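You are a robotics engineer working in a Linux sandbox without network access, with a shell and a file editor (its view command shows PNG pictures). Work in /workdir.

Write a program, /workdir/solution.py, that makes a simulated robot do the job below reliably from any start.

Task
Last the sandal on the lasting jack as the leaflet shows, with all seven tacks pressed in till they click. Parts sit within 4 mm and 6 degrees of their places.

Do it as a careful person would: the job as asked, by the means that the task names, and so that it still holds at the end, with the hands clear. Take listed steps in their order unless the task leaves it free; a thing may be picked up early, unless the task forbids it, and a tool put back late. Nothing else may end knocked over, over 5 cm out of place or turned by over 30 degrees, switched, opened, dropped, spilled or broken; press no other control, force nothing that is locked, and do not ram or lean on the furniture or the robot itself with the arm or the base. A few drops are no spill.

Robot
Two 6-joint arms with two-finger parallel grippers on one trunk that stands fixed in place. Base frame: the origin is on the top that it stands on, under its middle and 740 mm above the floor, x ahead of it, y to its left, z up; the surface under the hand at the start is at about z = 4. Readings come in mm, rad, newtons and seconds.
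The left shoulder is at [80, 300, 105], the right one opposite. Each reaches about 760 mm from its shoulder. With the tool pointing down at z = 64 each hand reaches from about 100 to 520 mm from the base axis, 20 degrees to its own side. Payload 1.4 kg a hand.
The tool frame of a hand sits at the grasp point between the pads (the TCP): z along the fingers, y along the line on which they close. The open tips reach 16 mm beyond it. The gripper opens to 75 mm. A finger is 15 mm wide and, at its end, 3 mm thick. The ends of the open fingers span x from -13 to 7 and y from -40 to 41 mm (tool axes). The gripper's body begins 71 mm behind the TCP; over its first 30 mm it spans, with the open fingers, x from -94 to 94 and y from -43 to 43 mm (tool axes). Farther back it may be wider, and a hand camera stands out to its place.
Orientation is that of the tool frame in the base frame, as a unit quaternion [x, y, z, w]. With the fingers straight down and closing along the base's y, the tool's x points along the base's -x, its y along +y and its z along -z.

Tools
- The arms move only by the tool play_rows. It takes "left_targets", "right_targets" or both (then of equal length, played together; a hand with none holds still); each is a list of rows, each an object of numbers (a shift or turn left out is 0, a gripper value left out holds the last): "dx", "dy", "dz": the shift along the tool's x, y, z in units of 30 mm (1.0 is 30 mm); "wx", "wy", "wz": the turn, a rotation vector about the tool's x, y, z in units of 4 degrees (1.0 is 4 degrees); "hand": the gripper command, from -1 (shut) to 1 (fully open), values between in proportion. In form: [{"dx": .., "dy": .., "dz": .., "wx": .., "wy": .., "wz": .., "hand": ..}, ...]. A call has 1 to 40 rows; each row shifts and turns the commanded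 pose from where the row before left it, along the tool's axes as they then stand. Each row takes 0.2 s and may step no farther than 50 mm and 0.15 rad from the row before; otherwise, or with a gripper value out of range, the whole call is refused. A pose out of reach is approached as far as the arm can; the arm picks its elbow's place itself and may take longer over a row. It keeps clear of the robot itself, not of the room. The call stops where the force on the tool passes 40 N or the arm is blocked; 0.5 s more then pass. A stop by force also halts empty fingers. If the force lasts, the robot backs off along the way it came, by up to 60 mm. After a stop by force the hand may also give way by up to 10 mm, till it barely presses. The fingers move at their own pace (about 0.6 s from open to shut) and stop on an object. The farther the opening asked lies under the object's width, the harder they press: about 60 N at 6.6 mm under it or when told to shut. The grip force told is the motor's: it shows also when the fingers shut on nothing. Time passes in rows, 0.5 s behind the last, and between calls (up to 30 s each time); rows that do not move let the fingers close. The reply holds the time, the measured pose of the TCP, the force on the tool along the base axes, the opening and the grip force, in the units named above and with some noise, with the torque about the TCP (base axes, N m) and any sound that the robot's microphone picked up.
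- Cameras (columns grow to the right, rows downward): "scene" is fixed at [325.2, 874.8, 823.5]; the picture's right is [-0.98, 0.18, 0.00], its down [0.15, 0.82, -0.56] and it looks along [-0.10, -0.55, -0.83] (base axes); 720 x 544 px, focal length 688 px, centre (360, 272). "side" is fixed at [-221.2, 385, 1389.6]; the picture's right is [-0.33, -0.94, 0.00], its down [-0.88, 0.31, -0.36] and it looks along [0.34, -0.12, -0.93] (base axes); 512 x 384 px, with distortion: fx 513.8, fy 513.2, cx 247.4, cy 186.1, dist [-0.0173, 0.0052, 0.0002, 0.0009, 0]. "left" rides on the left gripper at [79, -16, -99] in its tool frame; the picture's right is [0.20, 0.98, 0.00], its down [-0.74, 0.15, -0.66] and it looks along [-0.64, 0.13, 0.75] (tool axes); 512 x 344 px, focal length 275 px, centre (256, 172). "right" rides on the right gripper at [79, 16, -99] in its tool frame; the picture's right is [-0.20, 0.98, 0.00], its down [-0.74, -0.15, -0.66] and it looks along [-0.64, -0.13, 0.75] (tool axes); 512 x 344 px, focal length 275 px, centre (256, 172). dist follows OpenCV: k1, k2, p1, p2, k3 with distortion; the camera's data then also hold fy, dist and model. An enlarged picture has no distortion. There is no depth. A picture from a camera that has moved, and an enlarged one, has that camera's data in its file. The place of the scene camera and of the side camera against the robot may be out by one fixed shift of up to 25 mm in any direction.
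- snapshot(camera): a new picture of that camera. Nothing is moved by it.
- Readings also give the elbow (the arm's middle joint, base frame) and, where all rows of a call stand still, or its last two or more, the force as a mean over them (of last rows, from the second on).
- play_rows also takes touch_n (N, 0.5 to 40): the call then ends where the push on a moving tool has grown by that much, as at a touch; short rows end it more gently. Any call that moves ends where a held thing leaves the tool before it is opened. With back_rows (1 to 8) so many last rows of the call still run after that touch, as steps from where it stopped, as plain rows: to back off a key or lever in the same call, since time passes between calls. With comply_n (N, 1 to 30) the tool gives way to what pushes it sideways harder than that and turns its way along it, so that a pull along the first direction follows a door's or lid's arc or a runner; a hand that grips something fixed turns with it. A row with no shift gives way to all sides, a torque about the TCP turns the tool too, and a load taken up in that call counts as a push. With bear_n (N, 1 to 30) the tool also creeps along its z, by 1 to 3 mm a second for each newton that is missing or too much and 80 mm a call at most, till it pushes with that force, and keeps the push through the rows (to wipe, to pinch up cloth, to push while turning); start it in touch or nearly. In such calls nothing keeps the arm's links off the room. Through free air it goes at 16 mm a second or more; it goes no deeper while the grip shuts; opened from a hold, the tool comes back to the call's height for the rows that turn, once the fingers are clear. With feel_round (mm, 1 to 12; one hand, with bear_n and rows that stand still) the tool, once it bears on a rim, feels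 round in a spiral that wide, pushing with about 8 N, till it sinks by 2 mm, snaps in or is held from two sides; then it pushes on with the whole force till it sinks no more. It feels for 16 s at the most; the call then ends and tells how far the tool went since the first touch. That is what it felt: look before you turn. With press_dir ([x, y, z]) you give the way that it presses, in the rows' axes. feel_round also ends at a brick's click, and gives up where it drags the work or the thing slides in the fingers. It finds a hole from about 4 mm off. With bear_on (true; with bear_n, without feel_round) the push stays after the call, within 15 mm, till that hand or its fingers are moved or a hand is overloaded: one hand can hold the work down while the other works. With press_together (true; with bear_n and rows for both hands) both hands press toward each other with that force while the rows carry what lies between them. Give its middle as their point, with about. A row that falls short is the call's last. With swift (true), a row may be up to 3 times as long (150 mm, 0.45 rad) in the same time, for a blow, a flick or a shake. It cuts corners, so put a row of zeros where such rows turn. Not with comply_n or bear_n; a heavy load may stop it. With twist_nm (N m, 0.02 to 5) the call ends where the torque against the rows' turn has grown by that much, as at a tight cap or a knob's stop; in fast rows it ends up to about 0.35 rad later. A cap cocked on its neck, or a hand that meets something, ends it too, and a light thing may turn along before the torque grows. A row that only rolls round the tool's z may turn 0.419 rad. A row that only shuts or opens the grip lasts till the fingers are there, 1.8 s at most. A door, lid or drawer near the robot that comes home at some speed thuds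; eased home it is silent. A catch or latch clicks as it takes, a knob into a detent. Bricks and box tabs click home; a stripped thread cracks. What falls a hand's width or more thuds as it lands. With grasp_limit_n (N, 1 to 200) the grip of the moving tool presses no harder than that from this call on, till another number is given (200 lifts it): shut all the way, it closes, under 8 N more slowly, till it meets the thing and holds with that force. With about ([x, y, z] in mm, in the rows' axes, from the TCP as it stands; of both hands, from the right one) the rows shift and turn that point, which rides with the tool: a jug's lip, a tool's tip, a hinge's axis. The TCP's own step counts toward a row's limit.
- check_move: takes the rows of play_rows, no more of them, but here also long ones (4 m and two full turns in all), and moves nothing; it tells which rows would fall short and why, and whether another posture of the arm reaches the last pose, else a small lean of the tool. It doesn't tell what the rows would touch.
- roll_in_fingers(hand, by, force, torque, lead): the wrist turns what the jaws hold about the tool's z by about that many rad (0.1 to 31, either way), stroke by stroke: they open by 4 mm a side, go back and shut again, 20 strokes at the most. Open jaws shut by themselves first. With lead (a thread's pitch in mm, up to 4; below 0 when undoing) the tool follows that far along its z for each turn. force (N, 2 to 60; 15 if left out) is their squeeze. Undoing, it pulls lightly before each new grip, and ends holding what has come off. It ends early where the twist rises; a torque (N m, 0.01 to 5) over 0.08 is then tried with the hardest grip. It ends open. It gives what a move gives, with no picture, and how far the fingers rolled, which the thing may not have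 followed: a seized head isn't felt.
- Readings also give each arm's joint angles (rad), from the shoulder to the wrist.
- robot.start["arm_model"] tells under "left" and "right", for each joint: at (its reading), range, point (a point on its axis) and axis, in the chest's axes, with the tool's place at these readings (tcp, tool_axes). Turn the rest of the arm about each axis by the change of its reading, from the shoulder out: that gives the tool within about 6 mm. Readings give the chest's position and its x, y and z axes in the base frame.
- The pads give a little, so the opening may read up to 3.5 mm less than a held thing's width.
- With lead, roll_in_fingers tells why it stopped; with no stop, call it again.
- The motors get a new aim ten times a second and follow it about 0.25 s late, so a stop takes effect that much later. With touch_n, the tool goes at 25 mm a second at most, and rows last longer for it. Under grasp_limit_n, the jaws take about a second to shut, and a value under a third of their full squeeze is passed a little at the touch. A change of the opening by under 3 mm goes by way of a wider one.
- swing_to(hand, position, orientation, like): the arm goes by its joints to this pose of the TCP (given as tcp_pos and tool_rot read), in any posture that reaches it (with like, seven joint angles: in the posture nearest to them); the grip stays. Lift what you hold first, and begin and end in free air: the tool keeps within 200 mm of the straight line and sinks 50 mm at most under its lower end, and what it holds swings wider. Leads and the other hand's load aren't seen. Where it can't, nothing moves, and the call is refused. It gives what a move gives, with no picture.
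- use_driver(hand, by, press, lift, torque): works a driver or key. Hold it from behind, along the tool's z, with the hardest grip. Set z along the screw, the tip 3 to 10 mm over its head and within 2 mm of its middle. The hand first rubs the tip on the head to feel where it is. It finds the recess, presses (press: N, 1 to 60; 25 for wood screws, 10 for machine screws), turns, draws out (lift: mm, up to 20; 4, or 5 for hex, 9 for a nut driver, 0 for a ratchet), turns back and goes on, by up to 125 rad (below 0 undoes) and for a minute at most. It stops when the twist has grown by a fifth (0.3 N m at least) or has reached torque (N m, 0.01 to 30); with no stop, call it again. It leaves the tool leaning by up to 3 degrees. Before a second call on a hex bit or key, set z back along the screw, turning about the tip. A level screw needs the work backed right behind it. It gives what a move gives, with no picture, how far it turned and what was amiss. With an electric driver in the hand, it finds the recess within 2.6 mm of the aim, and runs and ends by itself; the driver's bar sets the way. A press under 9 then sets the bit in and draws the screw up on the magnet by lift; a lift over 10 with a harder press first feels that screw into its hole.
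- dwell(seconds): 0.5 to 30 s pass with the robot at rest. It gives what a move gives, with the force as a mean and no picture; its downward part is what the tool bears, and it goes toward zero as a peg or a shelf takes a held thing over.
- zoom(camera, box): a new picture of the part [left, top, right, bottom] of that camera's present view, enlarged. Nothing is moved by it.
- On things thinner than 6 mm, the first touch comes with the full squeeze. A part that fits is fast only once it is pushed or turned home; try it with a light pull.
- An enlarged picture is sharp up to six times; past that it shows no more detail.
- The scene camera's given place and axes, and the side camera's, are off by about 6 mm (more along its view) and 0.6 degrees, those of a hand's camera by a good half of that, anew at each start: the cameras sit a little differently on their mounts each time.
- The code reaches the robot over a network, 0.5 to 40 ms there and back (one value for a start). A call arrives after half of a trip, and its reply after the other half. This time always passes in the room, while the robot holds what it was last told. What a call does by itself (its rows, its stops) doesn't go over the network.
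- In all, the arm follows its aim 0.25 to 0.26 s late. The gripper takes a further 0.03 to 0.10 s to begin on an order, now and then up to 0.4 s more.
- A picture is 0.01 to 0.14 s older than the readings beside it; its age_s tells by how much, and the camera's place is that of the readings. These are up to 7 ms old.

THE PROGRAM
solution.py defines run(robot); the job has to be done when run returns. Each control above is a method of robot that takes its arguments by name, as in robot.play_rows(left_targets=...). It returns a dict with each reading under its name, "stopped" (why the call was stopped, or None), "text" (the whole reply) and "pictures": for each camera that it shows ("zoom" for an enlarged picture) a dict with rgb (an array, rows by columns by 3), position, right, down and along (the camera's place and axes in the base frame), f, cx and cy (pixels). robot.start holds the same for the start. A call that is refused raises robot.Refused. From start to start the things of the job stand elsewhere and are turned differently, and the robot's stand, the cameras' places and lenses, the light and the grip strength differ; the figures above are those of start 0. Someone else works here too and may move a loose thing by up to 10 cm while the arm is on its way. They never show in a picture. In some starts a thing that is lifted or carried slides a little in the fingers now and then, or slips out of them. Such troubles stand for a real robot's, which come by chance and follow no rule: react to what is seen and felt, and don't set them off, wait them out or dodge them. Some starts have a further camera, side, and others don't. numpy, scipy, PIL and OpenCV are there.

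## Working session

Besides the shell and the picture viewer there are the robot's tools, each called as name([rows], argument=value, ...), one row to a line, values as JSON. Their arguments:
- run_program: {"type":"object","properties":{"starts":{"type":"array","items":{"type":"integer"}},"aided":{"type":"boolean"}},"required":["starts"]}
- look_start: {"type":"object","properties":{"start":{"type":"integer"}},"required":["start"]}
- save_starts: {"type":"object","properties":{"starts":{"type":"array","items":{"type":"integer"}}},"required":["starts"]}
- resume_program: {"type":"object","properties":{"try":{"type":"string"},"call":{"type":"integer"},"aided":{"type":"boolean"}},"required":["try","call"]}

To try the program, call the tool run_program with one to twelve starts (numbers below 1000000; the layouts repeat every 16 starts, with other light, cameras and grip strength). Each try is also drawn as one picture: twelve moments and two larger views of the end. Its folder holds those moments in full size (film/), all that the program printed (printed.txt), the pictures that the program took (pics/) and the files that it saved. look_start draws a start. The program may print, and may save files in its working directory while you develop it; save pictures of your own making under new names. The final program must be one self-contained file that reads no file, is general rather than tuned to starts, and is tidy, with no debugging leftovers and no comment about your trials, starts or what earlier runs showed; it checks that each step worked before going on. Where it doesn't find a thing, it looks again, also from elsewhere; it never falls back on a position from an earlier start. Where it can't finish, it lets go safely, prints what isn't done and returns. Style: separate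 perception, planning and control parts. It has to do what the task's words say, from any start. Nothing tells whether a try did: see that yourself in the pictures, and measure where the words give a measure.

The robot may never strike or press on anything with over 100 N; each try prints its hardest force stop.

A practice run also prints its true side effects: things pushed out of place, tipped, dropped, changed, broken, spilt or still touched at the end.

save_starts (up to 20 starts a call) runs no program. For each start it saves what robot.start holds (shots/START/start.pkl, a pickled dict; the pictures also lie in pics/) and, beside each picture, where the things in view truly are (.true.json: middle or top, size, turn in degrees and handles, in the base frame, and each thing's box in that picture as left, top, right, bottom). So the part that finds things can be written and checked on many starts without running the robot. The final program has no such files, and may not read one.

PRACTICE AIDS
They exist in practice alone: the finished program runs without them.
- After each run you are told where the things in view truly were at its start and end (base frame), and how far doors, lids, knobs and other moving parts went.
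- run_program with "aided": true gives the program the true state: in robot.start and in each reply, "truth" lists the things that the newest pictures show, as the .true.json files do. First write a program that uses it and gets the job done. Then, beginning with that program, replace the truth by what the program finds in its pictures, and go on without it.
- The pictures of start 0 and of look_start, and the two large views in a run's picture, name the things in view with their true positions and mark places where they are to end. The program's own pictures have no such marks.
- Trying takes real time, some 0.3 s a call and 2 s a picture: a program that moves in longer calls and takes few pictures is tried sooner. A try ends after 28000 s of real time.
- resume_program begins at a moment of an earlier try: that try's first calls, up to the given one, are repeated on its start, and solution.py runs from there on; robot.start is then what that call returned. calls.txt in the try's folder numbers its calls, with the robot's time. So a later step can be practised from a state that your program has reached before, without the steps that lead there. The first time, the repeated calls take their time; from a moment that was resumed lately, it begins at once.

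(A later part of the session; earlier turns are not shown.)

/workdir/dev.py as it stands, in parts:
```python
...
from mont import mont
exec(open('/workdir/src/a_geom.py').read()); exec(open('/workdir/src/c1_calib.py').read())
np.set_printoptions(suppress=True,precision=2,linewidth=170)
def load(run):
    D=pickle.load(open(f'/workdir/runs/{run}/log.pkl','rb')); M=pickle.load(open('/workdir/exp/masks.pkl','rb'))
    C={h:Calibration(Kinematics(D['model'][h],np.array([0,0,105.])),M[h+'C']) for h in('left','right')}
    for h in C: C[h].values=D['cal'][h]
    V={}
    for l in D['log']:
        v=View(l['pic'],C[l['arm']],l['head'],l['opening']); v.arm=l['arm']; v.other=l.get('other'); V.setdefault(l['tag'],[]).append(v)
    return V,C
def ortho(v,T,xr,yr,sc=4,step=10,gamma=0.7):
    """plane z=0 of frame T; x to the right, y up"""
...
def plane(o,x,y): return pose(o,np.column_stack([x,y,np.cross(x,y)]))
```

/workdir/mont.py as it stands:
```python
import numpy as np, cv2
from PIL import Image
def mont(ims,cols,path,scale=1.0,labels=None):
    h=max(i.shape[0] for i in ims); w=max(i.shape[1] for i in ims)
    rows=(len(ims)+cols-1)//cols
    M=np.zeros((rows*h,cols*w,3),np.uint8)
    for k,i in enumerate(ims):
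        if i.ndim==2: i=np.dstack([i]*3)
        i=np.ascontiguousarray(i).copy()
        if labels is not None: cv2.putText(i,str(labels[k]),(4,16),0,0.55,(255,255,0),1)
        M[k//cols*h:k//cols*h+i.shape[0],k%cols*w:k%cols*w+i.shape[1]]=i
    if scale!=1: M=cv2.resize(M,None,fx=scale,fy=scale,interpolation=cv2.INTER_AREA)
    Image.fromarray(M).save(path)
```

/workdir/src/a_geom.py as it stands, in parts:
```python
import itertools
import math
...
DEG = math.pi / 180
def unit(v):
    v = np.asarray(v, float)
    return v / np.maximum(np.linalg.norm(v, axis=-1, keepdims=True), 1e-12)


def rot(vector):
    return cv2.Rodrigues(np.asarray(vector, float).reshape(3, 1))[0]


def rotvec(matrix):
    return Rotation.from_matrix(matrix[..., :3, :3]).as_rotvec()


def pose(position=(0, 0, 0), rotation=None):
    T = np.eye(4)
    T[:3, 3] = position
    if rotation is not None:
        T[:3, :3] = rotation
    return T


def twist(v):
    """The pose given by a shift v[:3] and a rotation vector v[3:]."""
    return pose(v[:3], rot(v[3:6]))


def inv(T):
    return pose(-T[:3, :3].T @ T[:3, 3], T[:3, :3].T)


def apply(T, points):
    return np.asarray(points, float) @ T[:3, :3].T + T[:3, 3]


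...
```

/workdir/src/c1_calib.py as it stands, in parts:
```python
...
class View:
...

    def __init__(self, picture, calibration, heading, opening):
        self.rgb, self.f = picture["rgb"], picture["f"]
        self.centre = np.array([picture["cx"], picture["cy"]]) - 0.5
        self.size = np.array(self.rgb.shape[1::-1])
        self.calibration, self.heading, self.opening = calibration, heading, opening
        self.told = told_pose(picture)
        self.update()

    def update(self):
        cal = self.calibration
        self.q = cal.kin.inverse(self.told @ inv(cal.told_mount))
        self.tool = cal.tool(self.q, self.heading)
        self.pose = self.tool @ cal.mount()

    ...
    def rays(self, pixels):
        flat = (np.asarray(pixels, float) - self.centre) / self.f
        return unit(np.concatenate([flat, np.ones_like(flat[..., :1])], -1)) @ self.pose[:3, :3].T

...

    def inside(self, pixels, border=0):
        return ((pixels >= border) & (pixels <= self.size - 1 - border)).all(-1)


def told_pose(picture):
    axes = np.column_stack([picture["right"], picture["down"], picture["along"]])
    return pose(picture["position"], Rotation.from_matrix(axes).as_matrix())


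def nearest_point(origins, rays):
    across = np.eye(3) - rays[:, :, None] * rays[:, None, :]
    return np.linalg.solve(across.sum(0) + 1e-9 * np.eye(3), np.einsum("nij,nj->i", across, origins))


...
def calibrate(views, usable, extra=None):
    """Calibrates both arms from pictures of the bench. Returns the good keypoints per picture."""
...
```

View /workdir/pics/a.png

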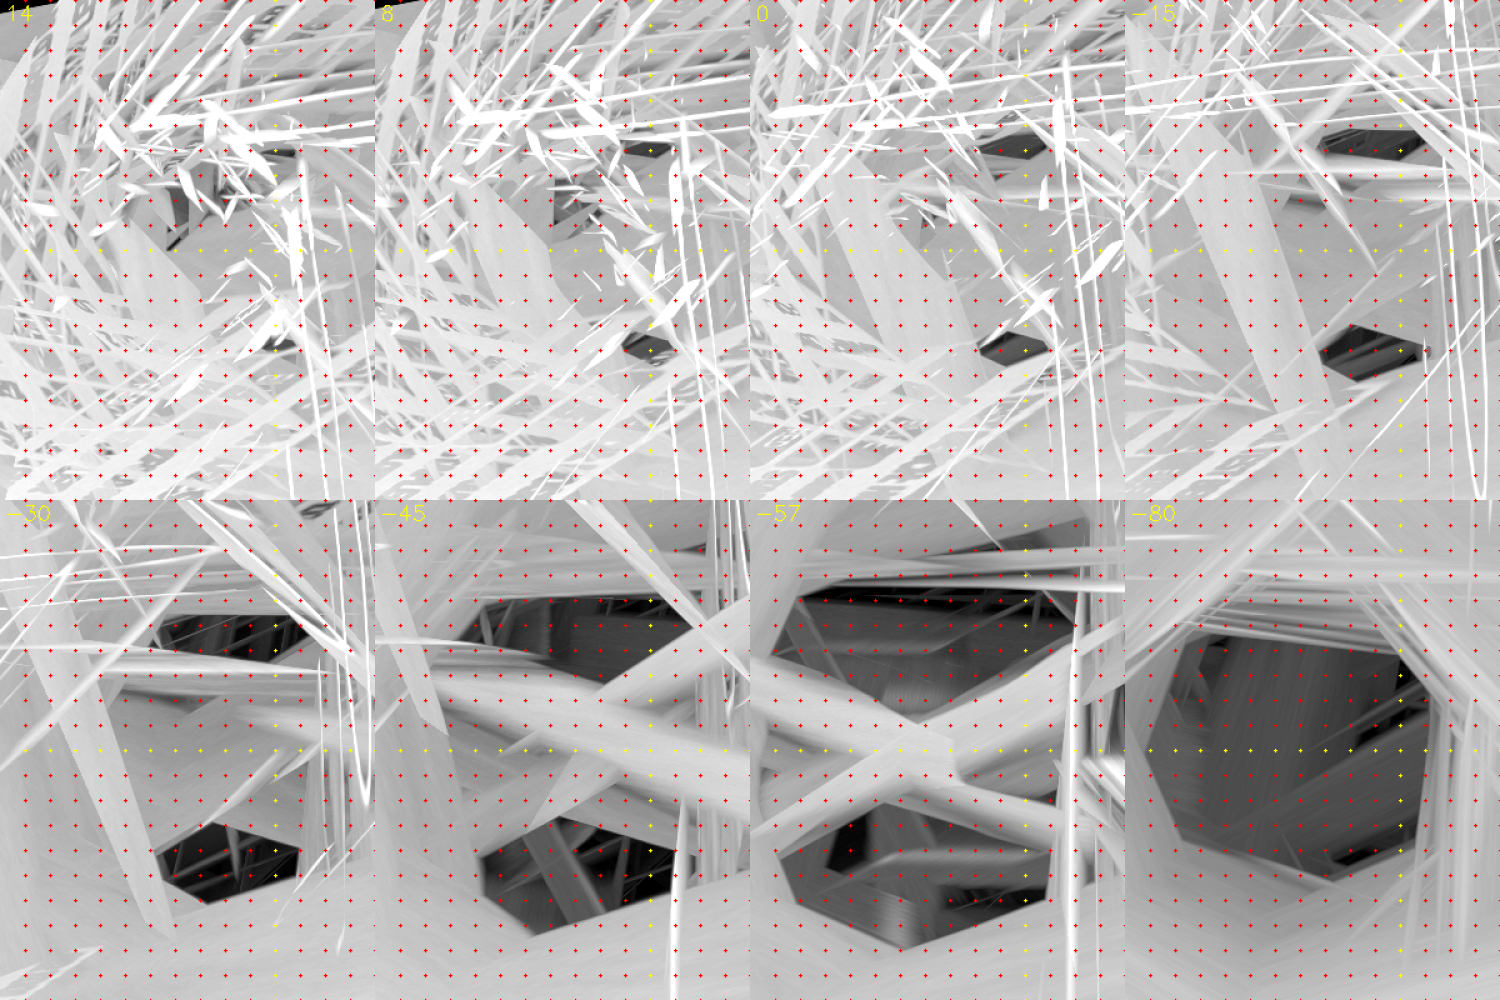

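View /workdir/pics/b.png

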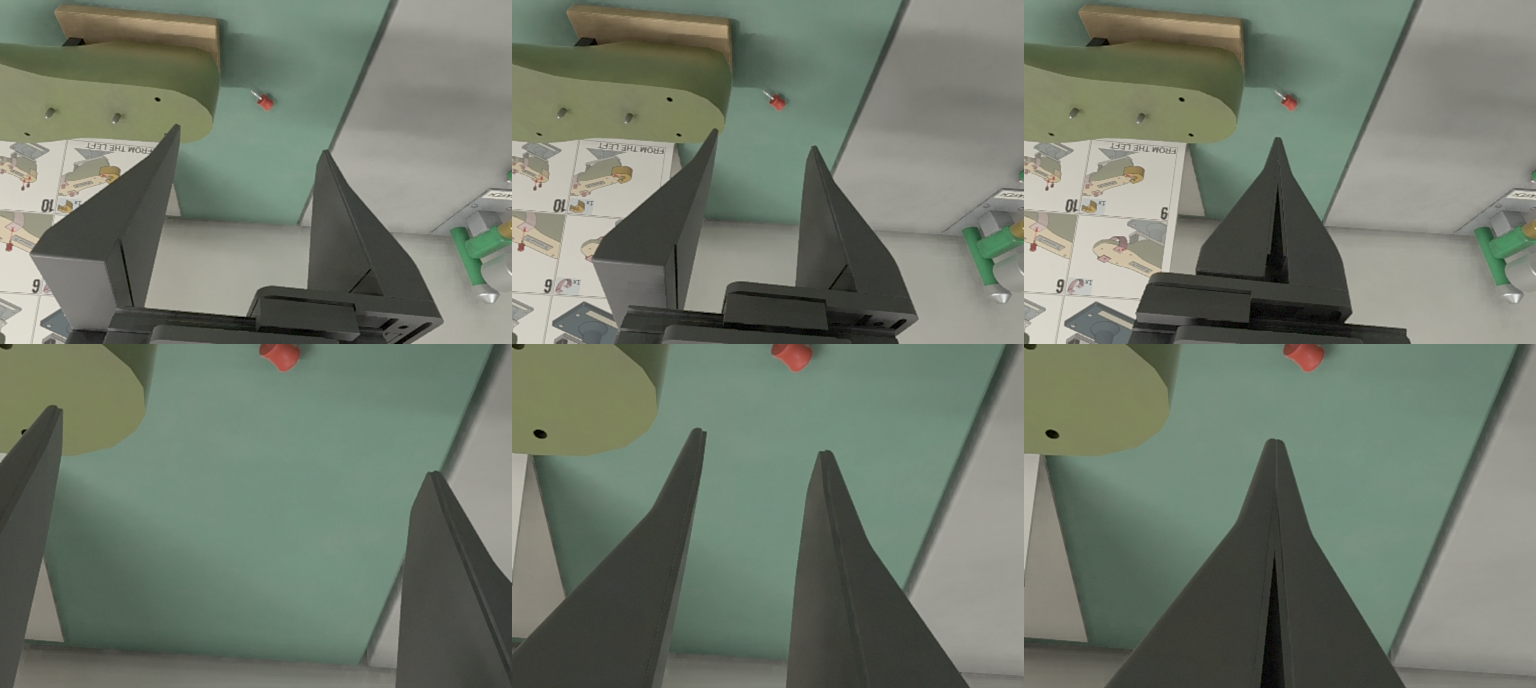

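```bash
cd /workdir
cat > src/b0_mesh.py <<'E'


class Mesh:
    """A triangle mesh with lines drawn on it (rims of holes, labels)."""

    def __init__(self, points, faces=(), lines=(), line_normals=(), smooth=False):
        self.points = np.asarray(points, float).reshape(-1, 3)
        self.faces = np.asarray(faces, int).reshape(-1, 3)
        self.lines = np.asarray(lines, int).reshape(-1, 2)
        self.line_normals = np.asarray(line_normals, float).reshape(-1, 3)
        self.smooth = np.broadcast_to(smooth, len(self.faces))
        self._edges = None

    def __add__(self, other):
        n = len(self.points)
        return Mesh(np.r_[self.points, other.points], np.r_[self.faces, other.faces + n],
                    np.r_[self.lines, other.lines + n], np.r_[self.line_normals, other.line_normals],
                    np.r_[self.smooth, other.smooth])

    def moved(self, T):
        faces = self.faces if np.linalg.det(T[:3, :3]) > 0 else self.faces[:, ::-1]
        return Mesh(apply(T, self.points), faces, self.lines, self.line_normals @ T[:3, :3].T, self.smooth)

    @property
    def normals(self):
        a, b, c = self.points[self.faces].transpose(1, 0, 2)
        return unit(np.cross(b - a, c - a))

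    @property
    def edges(self):
        """Each edge's two ends, the normals on both of its sides, and whether it is a visible crease."""
        if self._edges is None:
            ends = self.faces[:, [0, 1, 1, 2, 2, 0]].reshape(-1, 2)
            order = np.argsort(ends.min(1) * len(self.points) + ends.max(1), kind="stable").reshape(-1, 2)
            sides = self.normals[order // 3]
            cosine = (sides[:, 0] * sides[:, 1]).sum(1)
            crease = (cosine < math.cos(50 * DEG)) & ~self.smooth[order // 3].all(1)
            keep = cosine < 0.99999
            self._edges = (np.r_[ends[order[:, 0]][keep], self.lines],
                           np.r_[sides[keep], np.repeat(self.line_normals[:, None], 2, 1)],
                           np.r_[crease[keep], np.ones(len(self.lines), bool)])
        return self._edges

    def surface(self, spacing):
        """Points spread over the surface, no farther apart than about this."""
        out = []
        for a, b, c in self.points[self.faces]:
            n = int(max(np.linalg.norm(b - a), np.linalg.norm(c - b), np.linalg.norm(a - c)) * 2 / spacing) + 1
            i, j = np.triu_indices(n + 1)
            out.append(a + np.outer(i / n, b - a) + np.outer(1 - j / n, c - a))
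        out = np.concatenate(out)
        return out[np.unique(np.round(out / spacing), axis=0, return_index=True)[1]]


def loft(rings, smooth=False):
    """A closed body through convex rings of equally many points."""
    rings = np.asarray(rings, float)
    index = np.arange(rings.shape[0] * rings.shape[1]).reshape(rings.shape[:2])
    a, b = index[:-1], np.roll(index, -1, 1)[:-1]
    c, d = index[1:], np.roll(index, -1, 1)[1:]
    walls = np.r_[np.stack([a, b, d], -1).reshape(-1, 3), np.stack([a, d, c], -1).reshape(-1, 3)]
    caps = [(r[0], r[k], r[k + 1]) for r in (index[0, ::-1], index[-1]) for k in range(1, len(r) - 1)]
    faces, points = np.r_[walls, caps], rings.reshape(-1, 3)
    if np.linalg.det(points[faces]).sum() < 0:
        faces = faces[:, ::-1]
    return Mesh(points, faces, smooth=(np.arange(len(faces)) < len(walls)) & smooth)


def box(xs, ys, zs):
    return loft([[(xs[i], ys[j], z) for i, j in ((0, 0), (1, 0), (1, 1), (0, 1))] for z in zs])


def circle(x, y, z, radius, sides=16):
    angle = np.arange(sides) * 2 * math.pi / sides
    return np.c_[x + radius * np.cos(angle), y + radius * np.sin(angle), np.full(sides, z)]


def turned(x, y, profile, sides=16):
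    """A round body about a vertical axis; the profile lists (z, radius)."""
    return loft([circle(x, y, z, radius, sides) for z, radius in profile], smooth=True)


def drawn(points, normal=Z):
    index = np.arange(len(points))
    return Mesh(points, lines=np.c_[index, np.roll(index, -1)], line_normals=[normal] * len(points))


def joined(meshes):
    return functools.reduce(Mesh.__add__, meshes)
E
sed -i 's/^import itertools/import functools\nimport itertools/' src/a_geom.py
cat > src/c2_fit.py <<'E'


# ======================================================================
# Perception: fitting a shape's edges to pictures
# ======================================================================

def tones(view, blur):
    """Brightness and two hue channels, scaled so that shadows count less than changes of colour."""
    blur = 2 ** round(math.log2(max(blur, 0.7) / 0.7)) * 0.7
    if blur not in view.cache:
        rgb = cv2.GaussianBlur(view.rgb.astype(np.float32), (0, 0), blur)
        r, g, b = cv2.split(rgb)
        total = r + g + b + 60
        view.cache[blur] = cv2.merge([np.sqrt(total) * 5, (r - g) * 420 / total, (r + g - 2 * b) * 170 / total])
    return view.cache[blur]


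def covered(points, triangles, slack):
    """Which points lie behind one of the triangles; all in the camera's frame."""
    triangles = triangles[(triangles[:, :, 2] > 5).all(1)]
    if not len(triangles) or not len(points):
        return np.zeros(len(points), bool)
    flat, corners = points[:, :2] / points[:, 2:], triangles[..., :2] / triangles[..., 2:]
    volume = np.linalg.det(triangles)
    near = ((corners.max(1) > flat.min(0)) & (corners.min(1) < flat.max(0))).all(1) & (volume < -1e-3)
    shares = points.astype(np.float32) @ np.linalg.inv(triangles[near]).transpose(2, 1, 0).astype(np.float32)
    within = shares.min(0) > 1e-5
    return (within & (shares.sum(0) > 1 + slack / points[:, 2:])).any(1)


class Outline:
    """Points along those edges of a posed shape that a view shows."""

    def __init__(self, mesh, T, view, blockers=(), spacing=5.0):
        to_camera = inv(view.pose) @ T
        eye = inv(to_camera)[:3, 3]
        ends, sides, crease = mesh.edges
        facing = np.einsum("eki,ei->ek", sides, unit(eye - mesh.points[ends[:, 0]]))
        rim = (facing[:, 0] > 0) != (facing[:, 1] > 0)
        corners = apply(to_camera, mesh.points)
        use = (rim | crease & (facing.min(1) > 0.12)) & (corners[ends, 2] > 10).all(1)
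        ends, rim, outward = ends[use], rim[use], sides[use].sum(1)
        pixels = view.f * corners[ends, :2] / corners[ends, 2:]
        run = pixels[:, 1] - pixels[:, 0]
        reach = np.cumsum(np.r_[0, np.linalg.norm(run, axis=1)])
        marks = np.arange(spacing / 2, reach[-1], spacing)
        edge = np.searchsorted(reach, marks) - 1
        share = ((marks - reach[edge]) / (reach[edge + 1] - reach[edge]))[:, None]
        c = corners[ends[edge, 0]] * (1 - share) + corners[ends[edge, 1]] * share
        normals = unit(run[edge] @ np.array([[0, -1], [1, 0]]))
        beyond = c + 0.1 * outward[edge] @ to_camera[:3, :3].T
        normals *= np.where(((beyond[:, :2] / beyond[:, 2:] - c[:, :2] / c[:, 2:]) * normals).sum(1) < 0, -1, 1)[:, None]
        pixels = view.f * c[:, :2] / c[:, 2:] + view.centre
        keep = np.ones(len(c), bool)
        keep[covered(c, corners[mesh.faces], 0.6)] = False
        self.possible = int(keep.sum())
        keep &= view.inside(pixels, 2)
        if keep.any():
            keep[keep] = ~view.behind_hand(pixels[keep], c[keep, 2])
        for other, where in blockers:
            keep[keep] = ~covered(c[keep], apply(inv(view.pose) @ where, other.points)[other.faces], 1.0)
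        self.ends, self.share, self.rim = ends[edge][keep], share[keep], rim[edge][keep]
        self.pixels, self.normals, self.depth = pixels[keep], normals[keep], c[keep, 2]
        self.points = self.on(mesh)

    def on(self, mesh):
        return mesh.points[self.ends[:, 0]] * (1 - self.share) + mesh.points[self.ends[:, 1]] * self.share

    def profiles(self, view, reach):
        """Offsets along the normals, and how strong an edge of the picture is at each (0 to 1, at peaks only)."""
        step = max(0.5, reach / 12)
        offsets = np.arange(-round(reach / step) - 2, round(reach / step) + 3) * step
        image, along = tones(view, step), self.normals @ np.array([[0, 1], [-1, 0]])
        line = self.pixels[:, None] + offsets[:, None] * self.normals[:, None]
        strip = sum(cv2.remap(image, (line + k * max(step, 1.2) * along[:, None]).astype(np.float32), None,
                              cv2.INTER_LINEAR, borderMode=cv2.BORDER_REPLICATE) for k in (-1, 0, 1)) / 3
        slope = np.linalg.norm(strip[:, 2:] - strip[:, :-2], axis=2) * max(step, 1.0) ** 0.7 / step
        left, middle, right = slope[:, :-2], slope[:, 1:-1], slope[:, 2:]
        peak = (middle >= left) & (middle > right)
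        where = offsets[2:-2] + step * np.where(peak, 0.5 * (left - right) / np.minimum(left - 2 * middle + right, -1e-6), 0)
        strength = middle ** 2 / (middle ** 2 + 5.0 ** 2) * (middle / (slope.max(1, keepdims=True) + 1e-6)) ** 0.7
        return where, strength * peak


def pull_to_edges(where, strength, moved, sigma):
    """For outline points that have moved so far: the distance to their edges, and a weight."""
    apart = moved[:, None] - where
    odds = strength * np.exp(-0.5 * (apart / sigma) ** 2)
    total = odds.sum(1)
    return (odds * apart).sum(1) / (total + 1e-9), total / (total + 0.12), odds.max(1)


class Fit:
    """A shape's pose, the share of its outline that the pictures confirm, and the pose's covariance."""

    def __init__(self, T, support=0.0, seen=0.0, covariance=None):
        self.pose, self.support, self.seen = T, support, seen
        self.covariance = np.eye(6) * 1e4 if covariance is None else covariance

    def doubt(self, points):
        """The largest standard deviation (mm) in the place of any of these points of the shape."""
        J = np.concatenate([np.tile(np.eye(3), (len(points), 1, 1)), np.cross(np.asarray(points)[:, None], np.eye(3))], 2)
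        return math.sqrt(np.linalg.eigvalsh(J @ self.covariance @ np.swapaxes(J, 1, 2)).max())


def fit_shape(mesh, T, views, reach, sigma=(20, 20, 20, 0.5, 0.5, 0.5), blockers=(), anchor=None, frames=None,
              finest=0.0, samples=260):
    """Moves a shape by up to about reach (mm) till its edges lie on those of the pictures.

    sigma tells how far it may stray from the anchor pose along and about the base axes. The result
    holds for the arm as it stood in the last view; earlier stands may be a little off. frames gives
    for each view the pose of what the shape rides on.
    """
    anchor = T if anchor is None else anchor
    frames = [np.eye(4)] * len(views) if frames is None else frames
    stands = list(dict.fromkeys(v.stand for v in views[::-1]))
    unknowns = 6 * len(stands)
    slips = np.zeros((len(stands), 6))
    centre = (mesh.points.min(0) + mesh.points.max(0)) / 2
    extent = np.ptp(mesh.points, axis=0).max()
    scales = [v.f / max(np.linalg.norm(apply(F @ T, centre) - v.pose[:3, 3]), 30) for v, F in zip(views, frames)]
    floor = max(finest, 2.5 / max(scales))
    levels = list(np.geomspace(max(reach, floor), floor, int(math.log(max(reach / floor, 1)) / 0.6) + 2))
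    for level in levels:
        found = []
        for view, F, scale in zip(views, frames, scales):
            k = stands.index(view.stand)
            spacing = max(2.5, min(extent * scale, 500) * 5 / samples)
            outline = Outline(mesh, F @ T @ twist(slips[k]), view, blockers, spacing)
            if len(outline.points) > 3:
                pixels = max(level * scale, 2.5)
                found.append((view, F, k, outline, pixels) + outline.profiles(view, pixels * 1.3))
        if not found:
            return Fit(T)
        for narrow in (0.55, 0.42, 0.32):
            H, pull, good, count = np.zeros((unknowns, unknowns)), np.zeros(unknowns), 0.0, 0
            for view, F, k, outline, pixels, where, strength in found:
                to_camera = inv(view.pose) @ F @ T @ twist(slips[k])
                c = apply(to_camera, outline.points)
                flat = c[:, :2] / c[:, 2:]
                moved = ((view.f * flat + view.centre - outline.pixels) * outline.normals).sum(1)
                miss, weight, best = pull_to_edges(where, strength, moved, narrow * pixels)
                push = view.f / c[:, 2:] * np.c_[outline.normals, -(outline.normals * flat).sum(1)] @ to_camera[:3, :3]
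                J = np.zeros((len(c), unknowns))
                J[:, :6] = J[:, 6 * k:6 * k + 6] = np.c_[push, np.cross(outline.points, push)]
                weight = weight / (narrow * pixels * 1.5) ** 2
                H += (J.T * weight) @ J
                pull += (J.T * weight) @ miss
                good, count = good + np.minimum(best * 2, 1).sum(), count + len(c)
            R = T[:3, :3]
            J = np.block([[R, R @ np.cross(centre, np.eye(3))], [np.zeros((3, 3)), R]]) / np.array(sigma)[:, None]
            stray = np.r_[apply(T, centre) - apply(anchor, centre), rotvec(R @ anchor[:3, :3].T)] / sigma
            H[:6, :6] += J.T @ J
            pull[:6] += J.T @ stray
            stiffness = np.tile(1 / np.array([0.6] * 3 + [0.12 * DEG] * 3) ** 2, len(stands) - 1)
            H[6:, 6:] += np.diag(stiffness)
            pull[6:] += stiffness * slips[1:].ravel()
            step = -np.linalg.solve(H, pull)
            T = T @ twist(step[:6])
            slips[1:] += step[6:].reshape(-1, 6)
    seen = max(len(f[3].points) / max(f[3].possible, 1) for f in found)
    return Fit(T, good / count, seen, np.linalg.inv(H)[:6, :6])
E
python - <<'E'
s=open('src/c1_calib.py').read()
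s=s.replace("""        self.told = told_pose(picture)
        self.update()
""","""        self.told, self.stand, self.cache = told_pose(picture), stand, {}
        self.update()
""").replace("def __init__(self, picture, calibration, heading, opening):","def __init__(self, picture, calibration, heading, opening, stand=0):")
s=s.replace("""    def inside(self""","""    def behind_hand(self, pixels, depth):
        return np.zeros(len(pixels), bool)

    def inside(self""")
open('src/c1_calib.py','w').write(s)
s=open('dev.py').read()
s=s.replace("exec(open('/workdir/src/a_geom.py').read()); exec(open('/workdir/src/c1_calib.py').read())","""import glob
_src=''.join(open(f).read() for f in sorted(glob.glob('/workdir/src/*.py'))); open('/tmp/all_%d.py'%os.getuid(),'w').write(_src); exec(compile(_src,'/tmp/all_%d.py'%os.getuid(),'exec'))""")
s=s.replace("l['head'],l['opening']);","l['head'],l['opening'],stand=tuple(l['q']));")
s+='''
def overlay(v,items,up=1,gamma=0.8,crop=None):
    im=(255*(v.rgb/255.)**gamma).astype(np.uint8)
    if up!=1: im=cv2.resize(im,None,fx=up,fy=up,interpolation=cv2.INTER_CUBIC)
    cols=[(255,0,255),(0,255,255),(255,255,0),(255,128,0),(0,0,255),(255,255,255)]; P=[]
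    for k,(m,T) in enumerate(items):
        o=Outline(m,T,v,spacing=4/up)
        for p in np.round((o.pixels+0.5)*up-0.5).astype(int): im[p[1],p[0]]=cols[k%6]; im[min(p[1]+1,len(im)-1),p[0]]=cols[k%6]; P.append(p)
    return im
def tri(views,pix):
    return nearest_point(np.array([v.pose[:3,3] for v in views]),np.array([v.rays(p) for v,p in zip(views,pix)]))
'''
open('dev.py','w').write(s)
E
python - <<'E'
from dev import *
V,C=load('007_start6'); W,_=load('006_start6')
J=V['jack']
for v in J: print(v.pose[:3,3],end='')
top=J[int(np.argmax([unit(v.pose[:3,3]-[275,40,50])[2] for v in J]))]
sd=[J[int(np.argmax([unit(v.pose[:3,3]-[275,40,50])@d for v in J]))] for d in (-X,X,Y,-Y)]
ims=[ortho(top,plane([275,40,z],-Y,X),(-70,100),(-70,60),3) for z in (10,60)]
ims+=[ortho(v,plane([275,40,0],-Y,Z),(-70,100),(-10,120),3) for v in sd[:2]]
ims+=[sd[0].rgb,sd[2].rgb]
mont(ims,3,'pics/a.png')
E
```

```text
[240.06 189.97 337.5 ][117.42 174.46 250.5 ][146.73  33.51 267.88][381.58 211.32 299.24][267.54 329.95 179.93][416.38 282.48 177.15][ 283.45 -100.16  274.25][ 127.46 -118.42  289.16][ 216.24 -220.54  128.43][ 382.21 -260.65  131.45][ 439.15 -149.01  249.73][294.41  46.38 342.57]
```

View /workdir/pics/a.png

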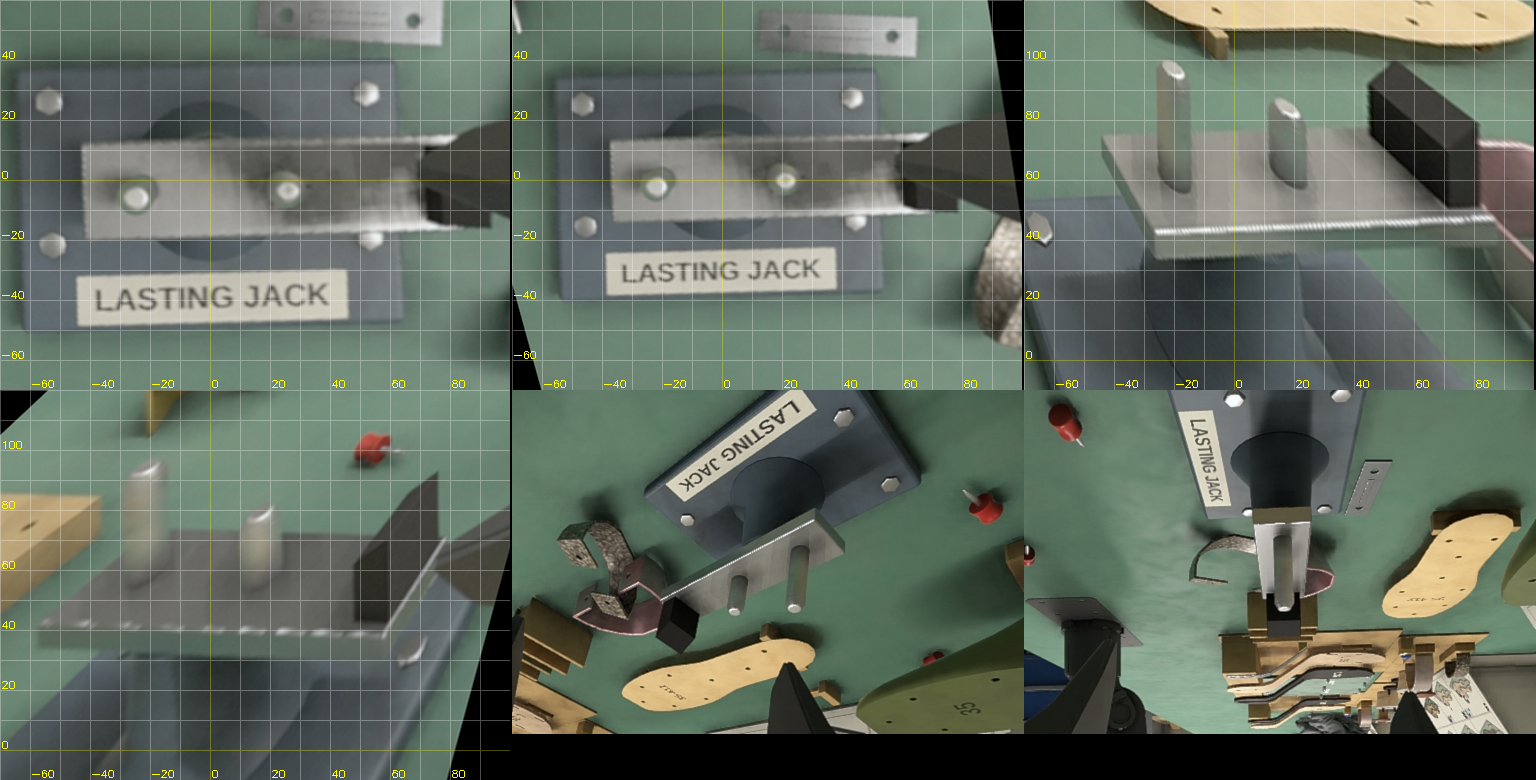

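```bash
cd /workdir; cat >> dev.py <<'E'
def shapefit(build,P,scenes,levels=(4,3,2,1.3,0.9,0.6,0.45),psig=3.0,sig=None,posesig=(5,5,5,.1,.1,.1),slip=(0.5,0.1),reg=None,verbose=True,spacing=4,minpx=2.0):
    """scenes: list of [T, views, (builder override)]; P dict of params (arrays ok). returns P, poses, slips"""
    keys=list(P); shp={k:np.shape(P[k]) for k in keys}
    x=np.concatenate([np.ravel(P[k]).astype(float) for k in keys]); x0=x.copy()
    ps=np.concatenate([np.full(np.size(P[k]),1.0)*np.ravel((sig or {}).get(k,psig)) for k in keys])
    def un(x):
        o={};i=0
        for k in keys:
            n=int(np.prod(shp[k])); o[k]=x[i:i+n].reshape(shp[k]) if shp[k] else x[i]; i+=n
        return o
    Ts=[s[0].copy() for s in scenes]; T0=[t.copy() for t in Ts]
    VV=[(si,v) for si,s in enumerate(scenes) for v in s[1]]
    st=list(dict.fromkeys((si,v.stand) for si,v in VV)); slips=np.zeros((len(st),6))
    n=len(x); N=n+6*len(Ts)+6*len(st)
    for level in levels:
        found=[]; m0=build(un(x)); D=np.array([(build(un(x+0.01*np.eye(n)[i])).points-m0.points)/0.01 for i in range(n)]); xs=x.copy()
        for si,v in VV:
            k=st.index((si,v.stand)); T=Ts[si]@twist(slips[k])
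            o=Outline(m0,T,v,scenes[si][2] if len(scenes[si])>2 else (),spacing=spacing)
            if len(o.points)<5: continue
            px=max(level*v.f/np.median(o.depth),minpx)
            found.append((si,v,k,o,px,D[:,o.ends[:,0]]*(1-o.share)+D[:,o.ends[:,1]]*o.share)+o.profiles(v,px*1.3))
        for narrow in (.55,.45,.38,.32):
            H=np.zeros((N,N)); g=np.zeros(N); good=cnt=0; ms=[]
            for si,v,k,o,px,Dp,where,strength in found:
                tc=inv(v.pose)@Ts[si]@twist(slips[k]); pts=o.points+np.einsum('i,ipk->pk',x-xs,Dp); c=apply(tc,pts); flat=c[:,:2]/c[:,2:]
                moved=((v.f*flat+v.centre-o.pixels)*o.normals).sum(1)
                miss,w,best=pull_to_edges(where,strength,moved,narrow*px)
                push=v.f/c[:,2:]*np.c_[o.normals,-(o.normals*flat).sum(1)]@tc[:3,:3]
                J=np.zeros((len(c),N)); J[:,:n]=np.einsum('pk,ipk->pi',push,Dp); J6=np.c_[push,np.cross(pts,push)]
                J[:,n+6*si:n+6*si+6]=J6; j=n+6*len(Ts)+6*k; J[:,j:j+6]=J6
                ms+=list((miss*c[:,2]/v.f)[w>0.6]); w=w/(narrow*px*1.5)**2; H+=(J.T*w)@J; g+=(J.T*w)@miss; good+=np.minimum(best*2,1).sum(); cnt+=len(c)
            pw=np.r_[1/ps**2,np.tile(1/np.array(posesig)**2,len(Ts)),np.tile(1/np.array([slip[0]+.3]*3+[slip[1]*DEG]*3)**2,len(st))]
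            pr=np.r_[x-x0,np.concatenate([np.r_[(inv(a)@b)[:3,3],rotvec(inv(a)@b)] for a,b in zip(T0,Ts)]),slips.ravel()]
            H+=np.diag(pw); g+=pw*pr
            if reg:
                r0=reg(un(x)); Jr=np.array([(reg(un(x+0.01*np.eye(n)[i]))-r0)/0.01 for i in range(n)]).T; H[:n,:n]+=Jr.T@Jr; g[:n]+=Jr.T@r0
            d=-np.linalg.solve(H,g); x=x+d[:n]
            for i in range(len(Ts)): Ts[i]=Ts[i]@twist(d[n+6*i:n+6*i+6])
            slips+=d[n+6*len(Ts):].reshape(-1,6)
    sd=un(np.sqrt(np.diag(np.linalg.inv(H)))[:n]); P=un(x)
    if verbose:
        print('support %.2f rms %.3f slips'%(good/cnt,np.std(ms)),slips[:,:3].std(0))
        print('; '.join(f'{k}={np.round(P[k],2).tolist()}'+('?' if np.max(sd[k])>0.4 else '') for k in keys))
        for T in Ts: print('pose',T[:3,3],Rotation.from_matrix(T[:3,:3]).as_euler('xyz',degrees=True))
    return P,Ts,{(si,id(v)):Ts[si]@twist(slips[st.index((si,v.stand))]) for si,v in VV}
E
cat > m_jack.py <<'E'
from dev import *
V,C=load('007_start6'); W,_=load('006_start6')
def build(p):
    m=box(p['bx'],p['by'],[0,p['bh']])+box(p['rx'],[-p['ry'],p['ry']],p['rz'])+box(p['kx'],[-p['ky'],p['ky']],[p['rz'][1],p['kz']])
    m=m+drawn([(p['lx'][i],p['ly'][j],p['bh']+0.3) for i,j in((0,0),(1,0),(1,1),(0,1))])
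    for x,z in((-p['px'],p['pz'][0]),(p['px'],p['pz'][1])): m=m+turned(x,0,[(p['rz'][1],p['pr']),(z-p['ph'],p['pr']),(z,p['pt'])],12)
    for x in p['ox']:
        for y in p['oy']: m=m+turned(x,y,[(p['bh'],p['or']),(p['oz'],p['or'])],8)
    m=m+turned(p['cx'],0,[(p['bh'],p['cr'][0]),(p['bh']+8,p['cr'][1]),(p['rz'][0],p['cr'][2])],16)
    return m
P=dict(bx=[-62,63],by=[-47,41],bh=8,rx=[-37,75],ry=14,rz=[52,60],kx=[62,72],ky=11,kz=84,lx=[-44,45],ly=[-45,-29],px=21,pz=[96,81],ph=4,pr=5,pt=3,ox=[-52,53],oy=[-19,29],oz=11,cx=0,cr=[26,18,14]); P['or']=4.3
T=pose([274,40,0],rot(Z*(-88.5*DEG)))
P,Ts,S=shapefit(build,P,[[T,V['jack']+W['jack']]],levels=(5,4,3,3,2,1.3,0.9,0.6),posesig=(5,5,.01,.1,.1,.1))
m=build(P); mont([overlay(v,[(m,S[0,id(v)])]) for v in (V['jack'][i] for i in (2,4,5,6,8,9))],3,'pics/a.png')
E
time python m_jack.py
```

```text
support 0.81 rms 0.248 slips [0.73 0.62 0.75]
bx=[-63.95, 64.5]; by=[-47.2, 39.62]; bh=8.26; rx=[-36.32, 72.22]; ry=13.64; rz=[52.57, 60.26]; kx=[60.77, 70.99]; ky=10.66; kz=86.67; lx=[-45.01, 45.53]; ly=[-47.11, -30.46]; px=19.52; pz=[96.23, 82.14]; ph=2.59; pr=4.6; pt=3.11; ox=[-52.6, 53.31]; oy=[-19.81, 28.12]; oz=10.38; cx=0.39; cr=[27.05, 17.15, 14.3]; or=4.29
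pose [274.35  40.27  -0.  ] [ -1.11  -0.08 -88.46]
real	0m7.856s
user	0m12.146s
sys	0m0.333s
```

View /workdir/pics/a.png

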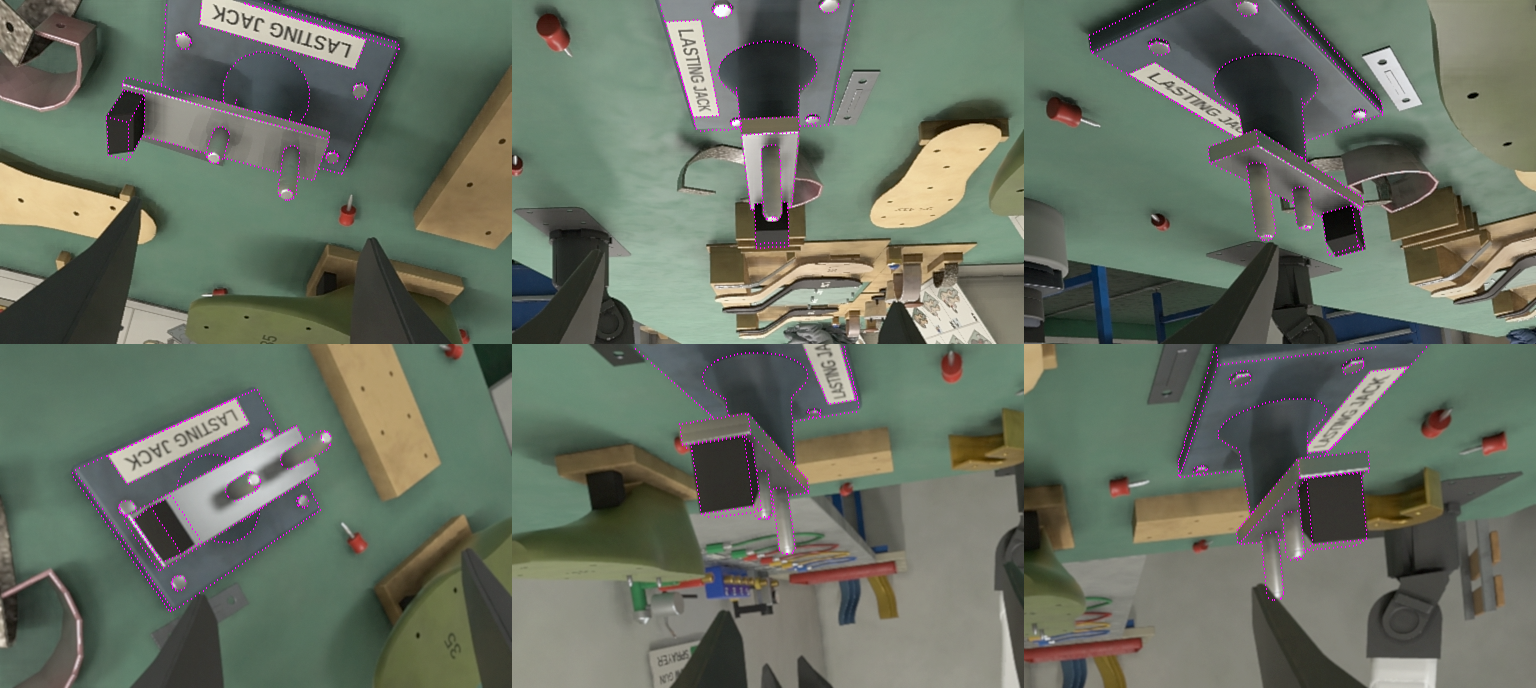

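```bash
cd /workdir; sed -i 's/posesig=(5,5,.01,.1,.1,.1)/posesig=(5,5,.01,1e-4,1e-4,.1)/; s/bx=\[-62,63\],by=\[-47,41\]/bx=[-65,65],by=[-50,40]/; s/ly=\[-45,-29\]/ly=[-47,-31]/; s/kz=84/kz=85/; s/levels=(5,4,3,3,2,1.3,0.9,0.6)/levels=(2.5,2,1.3,0.9,0.6,0.6)/' m_jack.py; python m_jack.py
python - <<'E'
from dev import *
V,C=load('007_start6'); W,_=load('006_start6'); U,_=load('007_start12'); Q,_=load('007_start10')
L=V['last']+W['last']
c=np.array([423,127,90])
pick=lambda J,d,c:J[int(np.argmax([unit(v.pose[:3,3]-c)@unit(d) for v in J]))]
ims=[ortho(pick(L,Z,c),plane([423,127,91],-Y,X),(-125,125),(-50,50),3),ortho(pick(W['insole'],Z,[413,-143,15]),plane([413,-143,16.5],-Y,X),(-125,125),(-50,50),3)]
ims+=[ortho(pick(L,d,c),plane([423,127,0],-Y,Z),(-125,125),(5,105),3) for d in(-X,X)]
mont(ims,2,'pics/a.png')
mont([v.rgb for v in Q['last'][::3]+U['last'][1:4]],3,'pics/b.png')
E
```

```text
support 0.78 rms 0.267 slips [0.6  0.65 0.71]
bx=[-63.86, 64.62]; by=[-49.8, 39.04]; bh=8.16; rx=[-36.27, 72.25]; ry=13.62; rz=[52.45, 60.18]; kx=[60.76, 71.0]; ky=10.66; kz=86.61; lx=[-44.91, 45.57]; ly=[-47.72, -31.07]; px=19.51; pz=[96.33, 82.05]; ph=2.61; pr=4.6; pt=3.02; ox=[-52.49, 53.46]; oy=[-20.38, 27.51]; oz=10.14; cx=0.36; cr=[27.06, 17.32, 14.2]; or=4.29
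pose [275.07  40.39  -0.  ] [ -0.02  -0.   -88.45]
```

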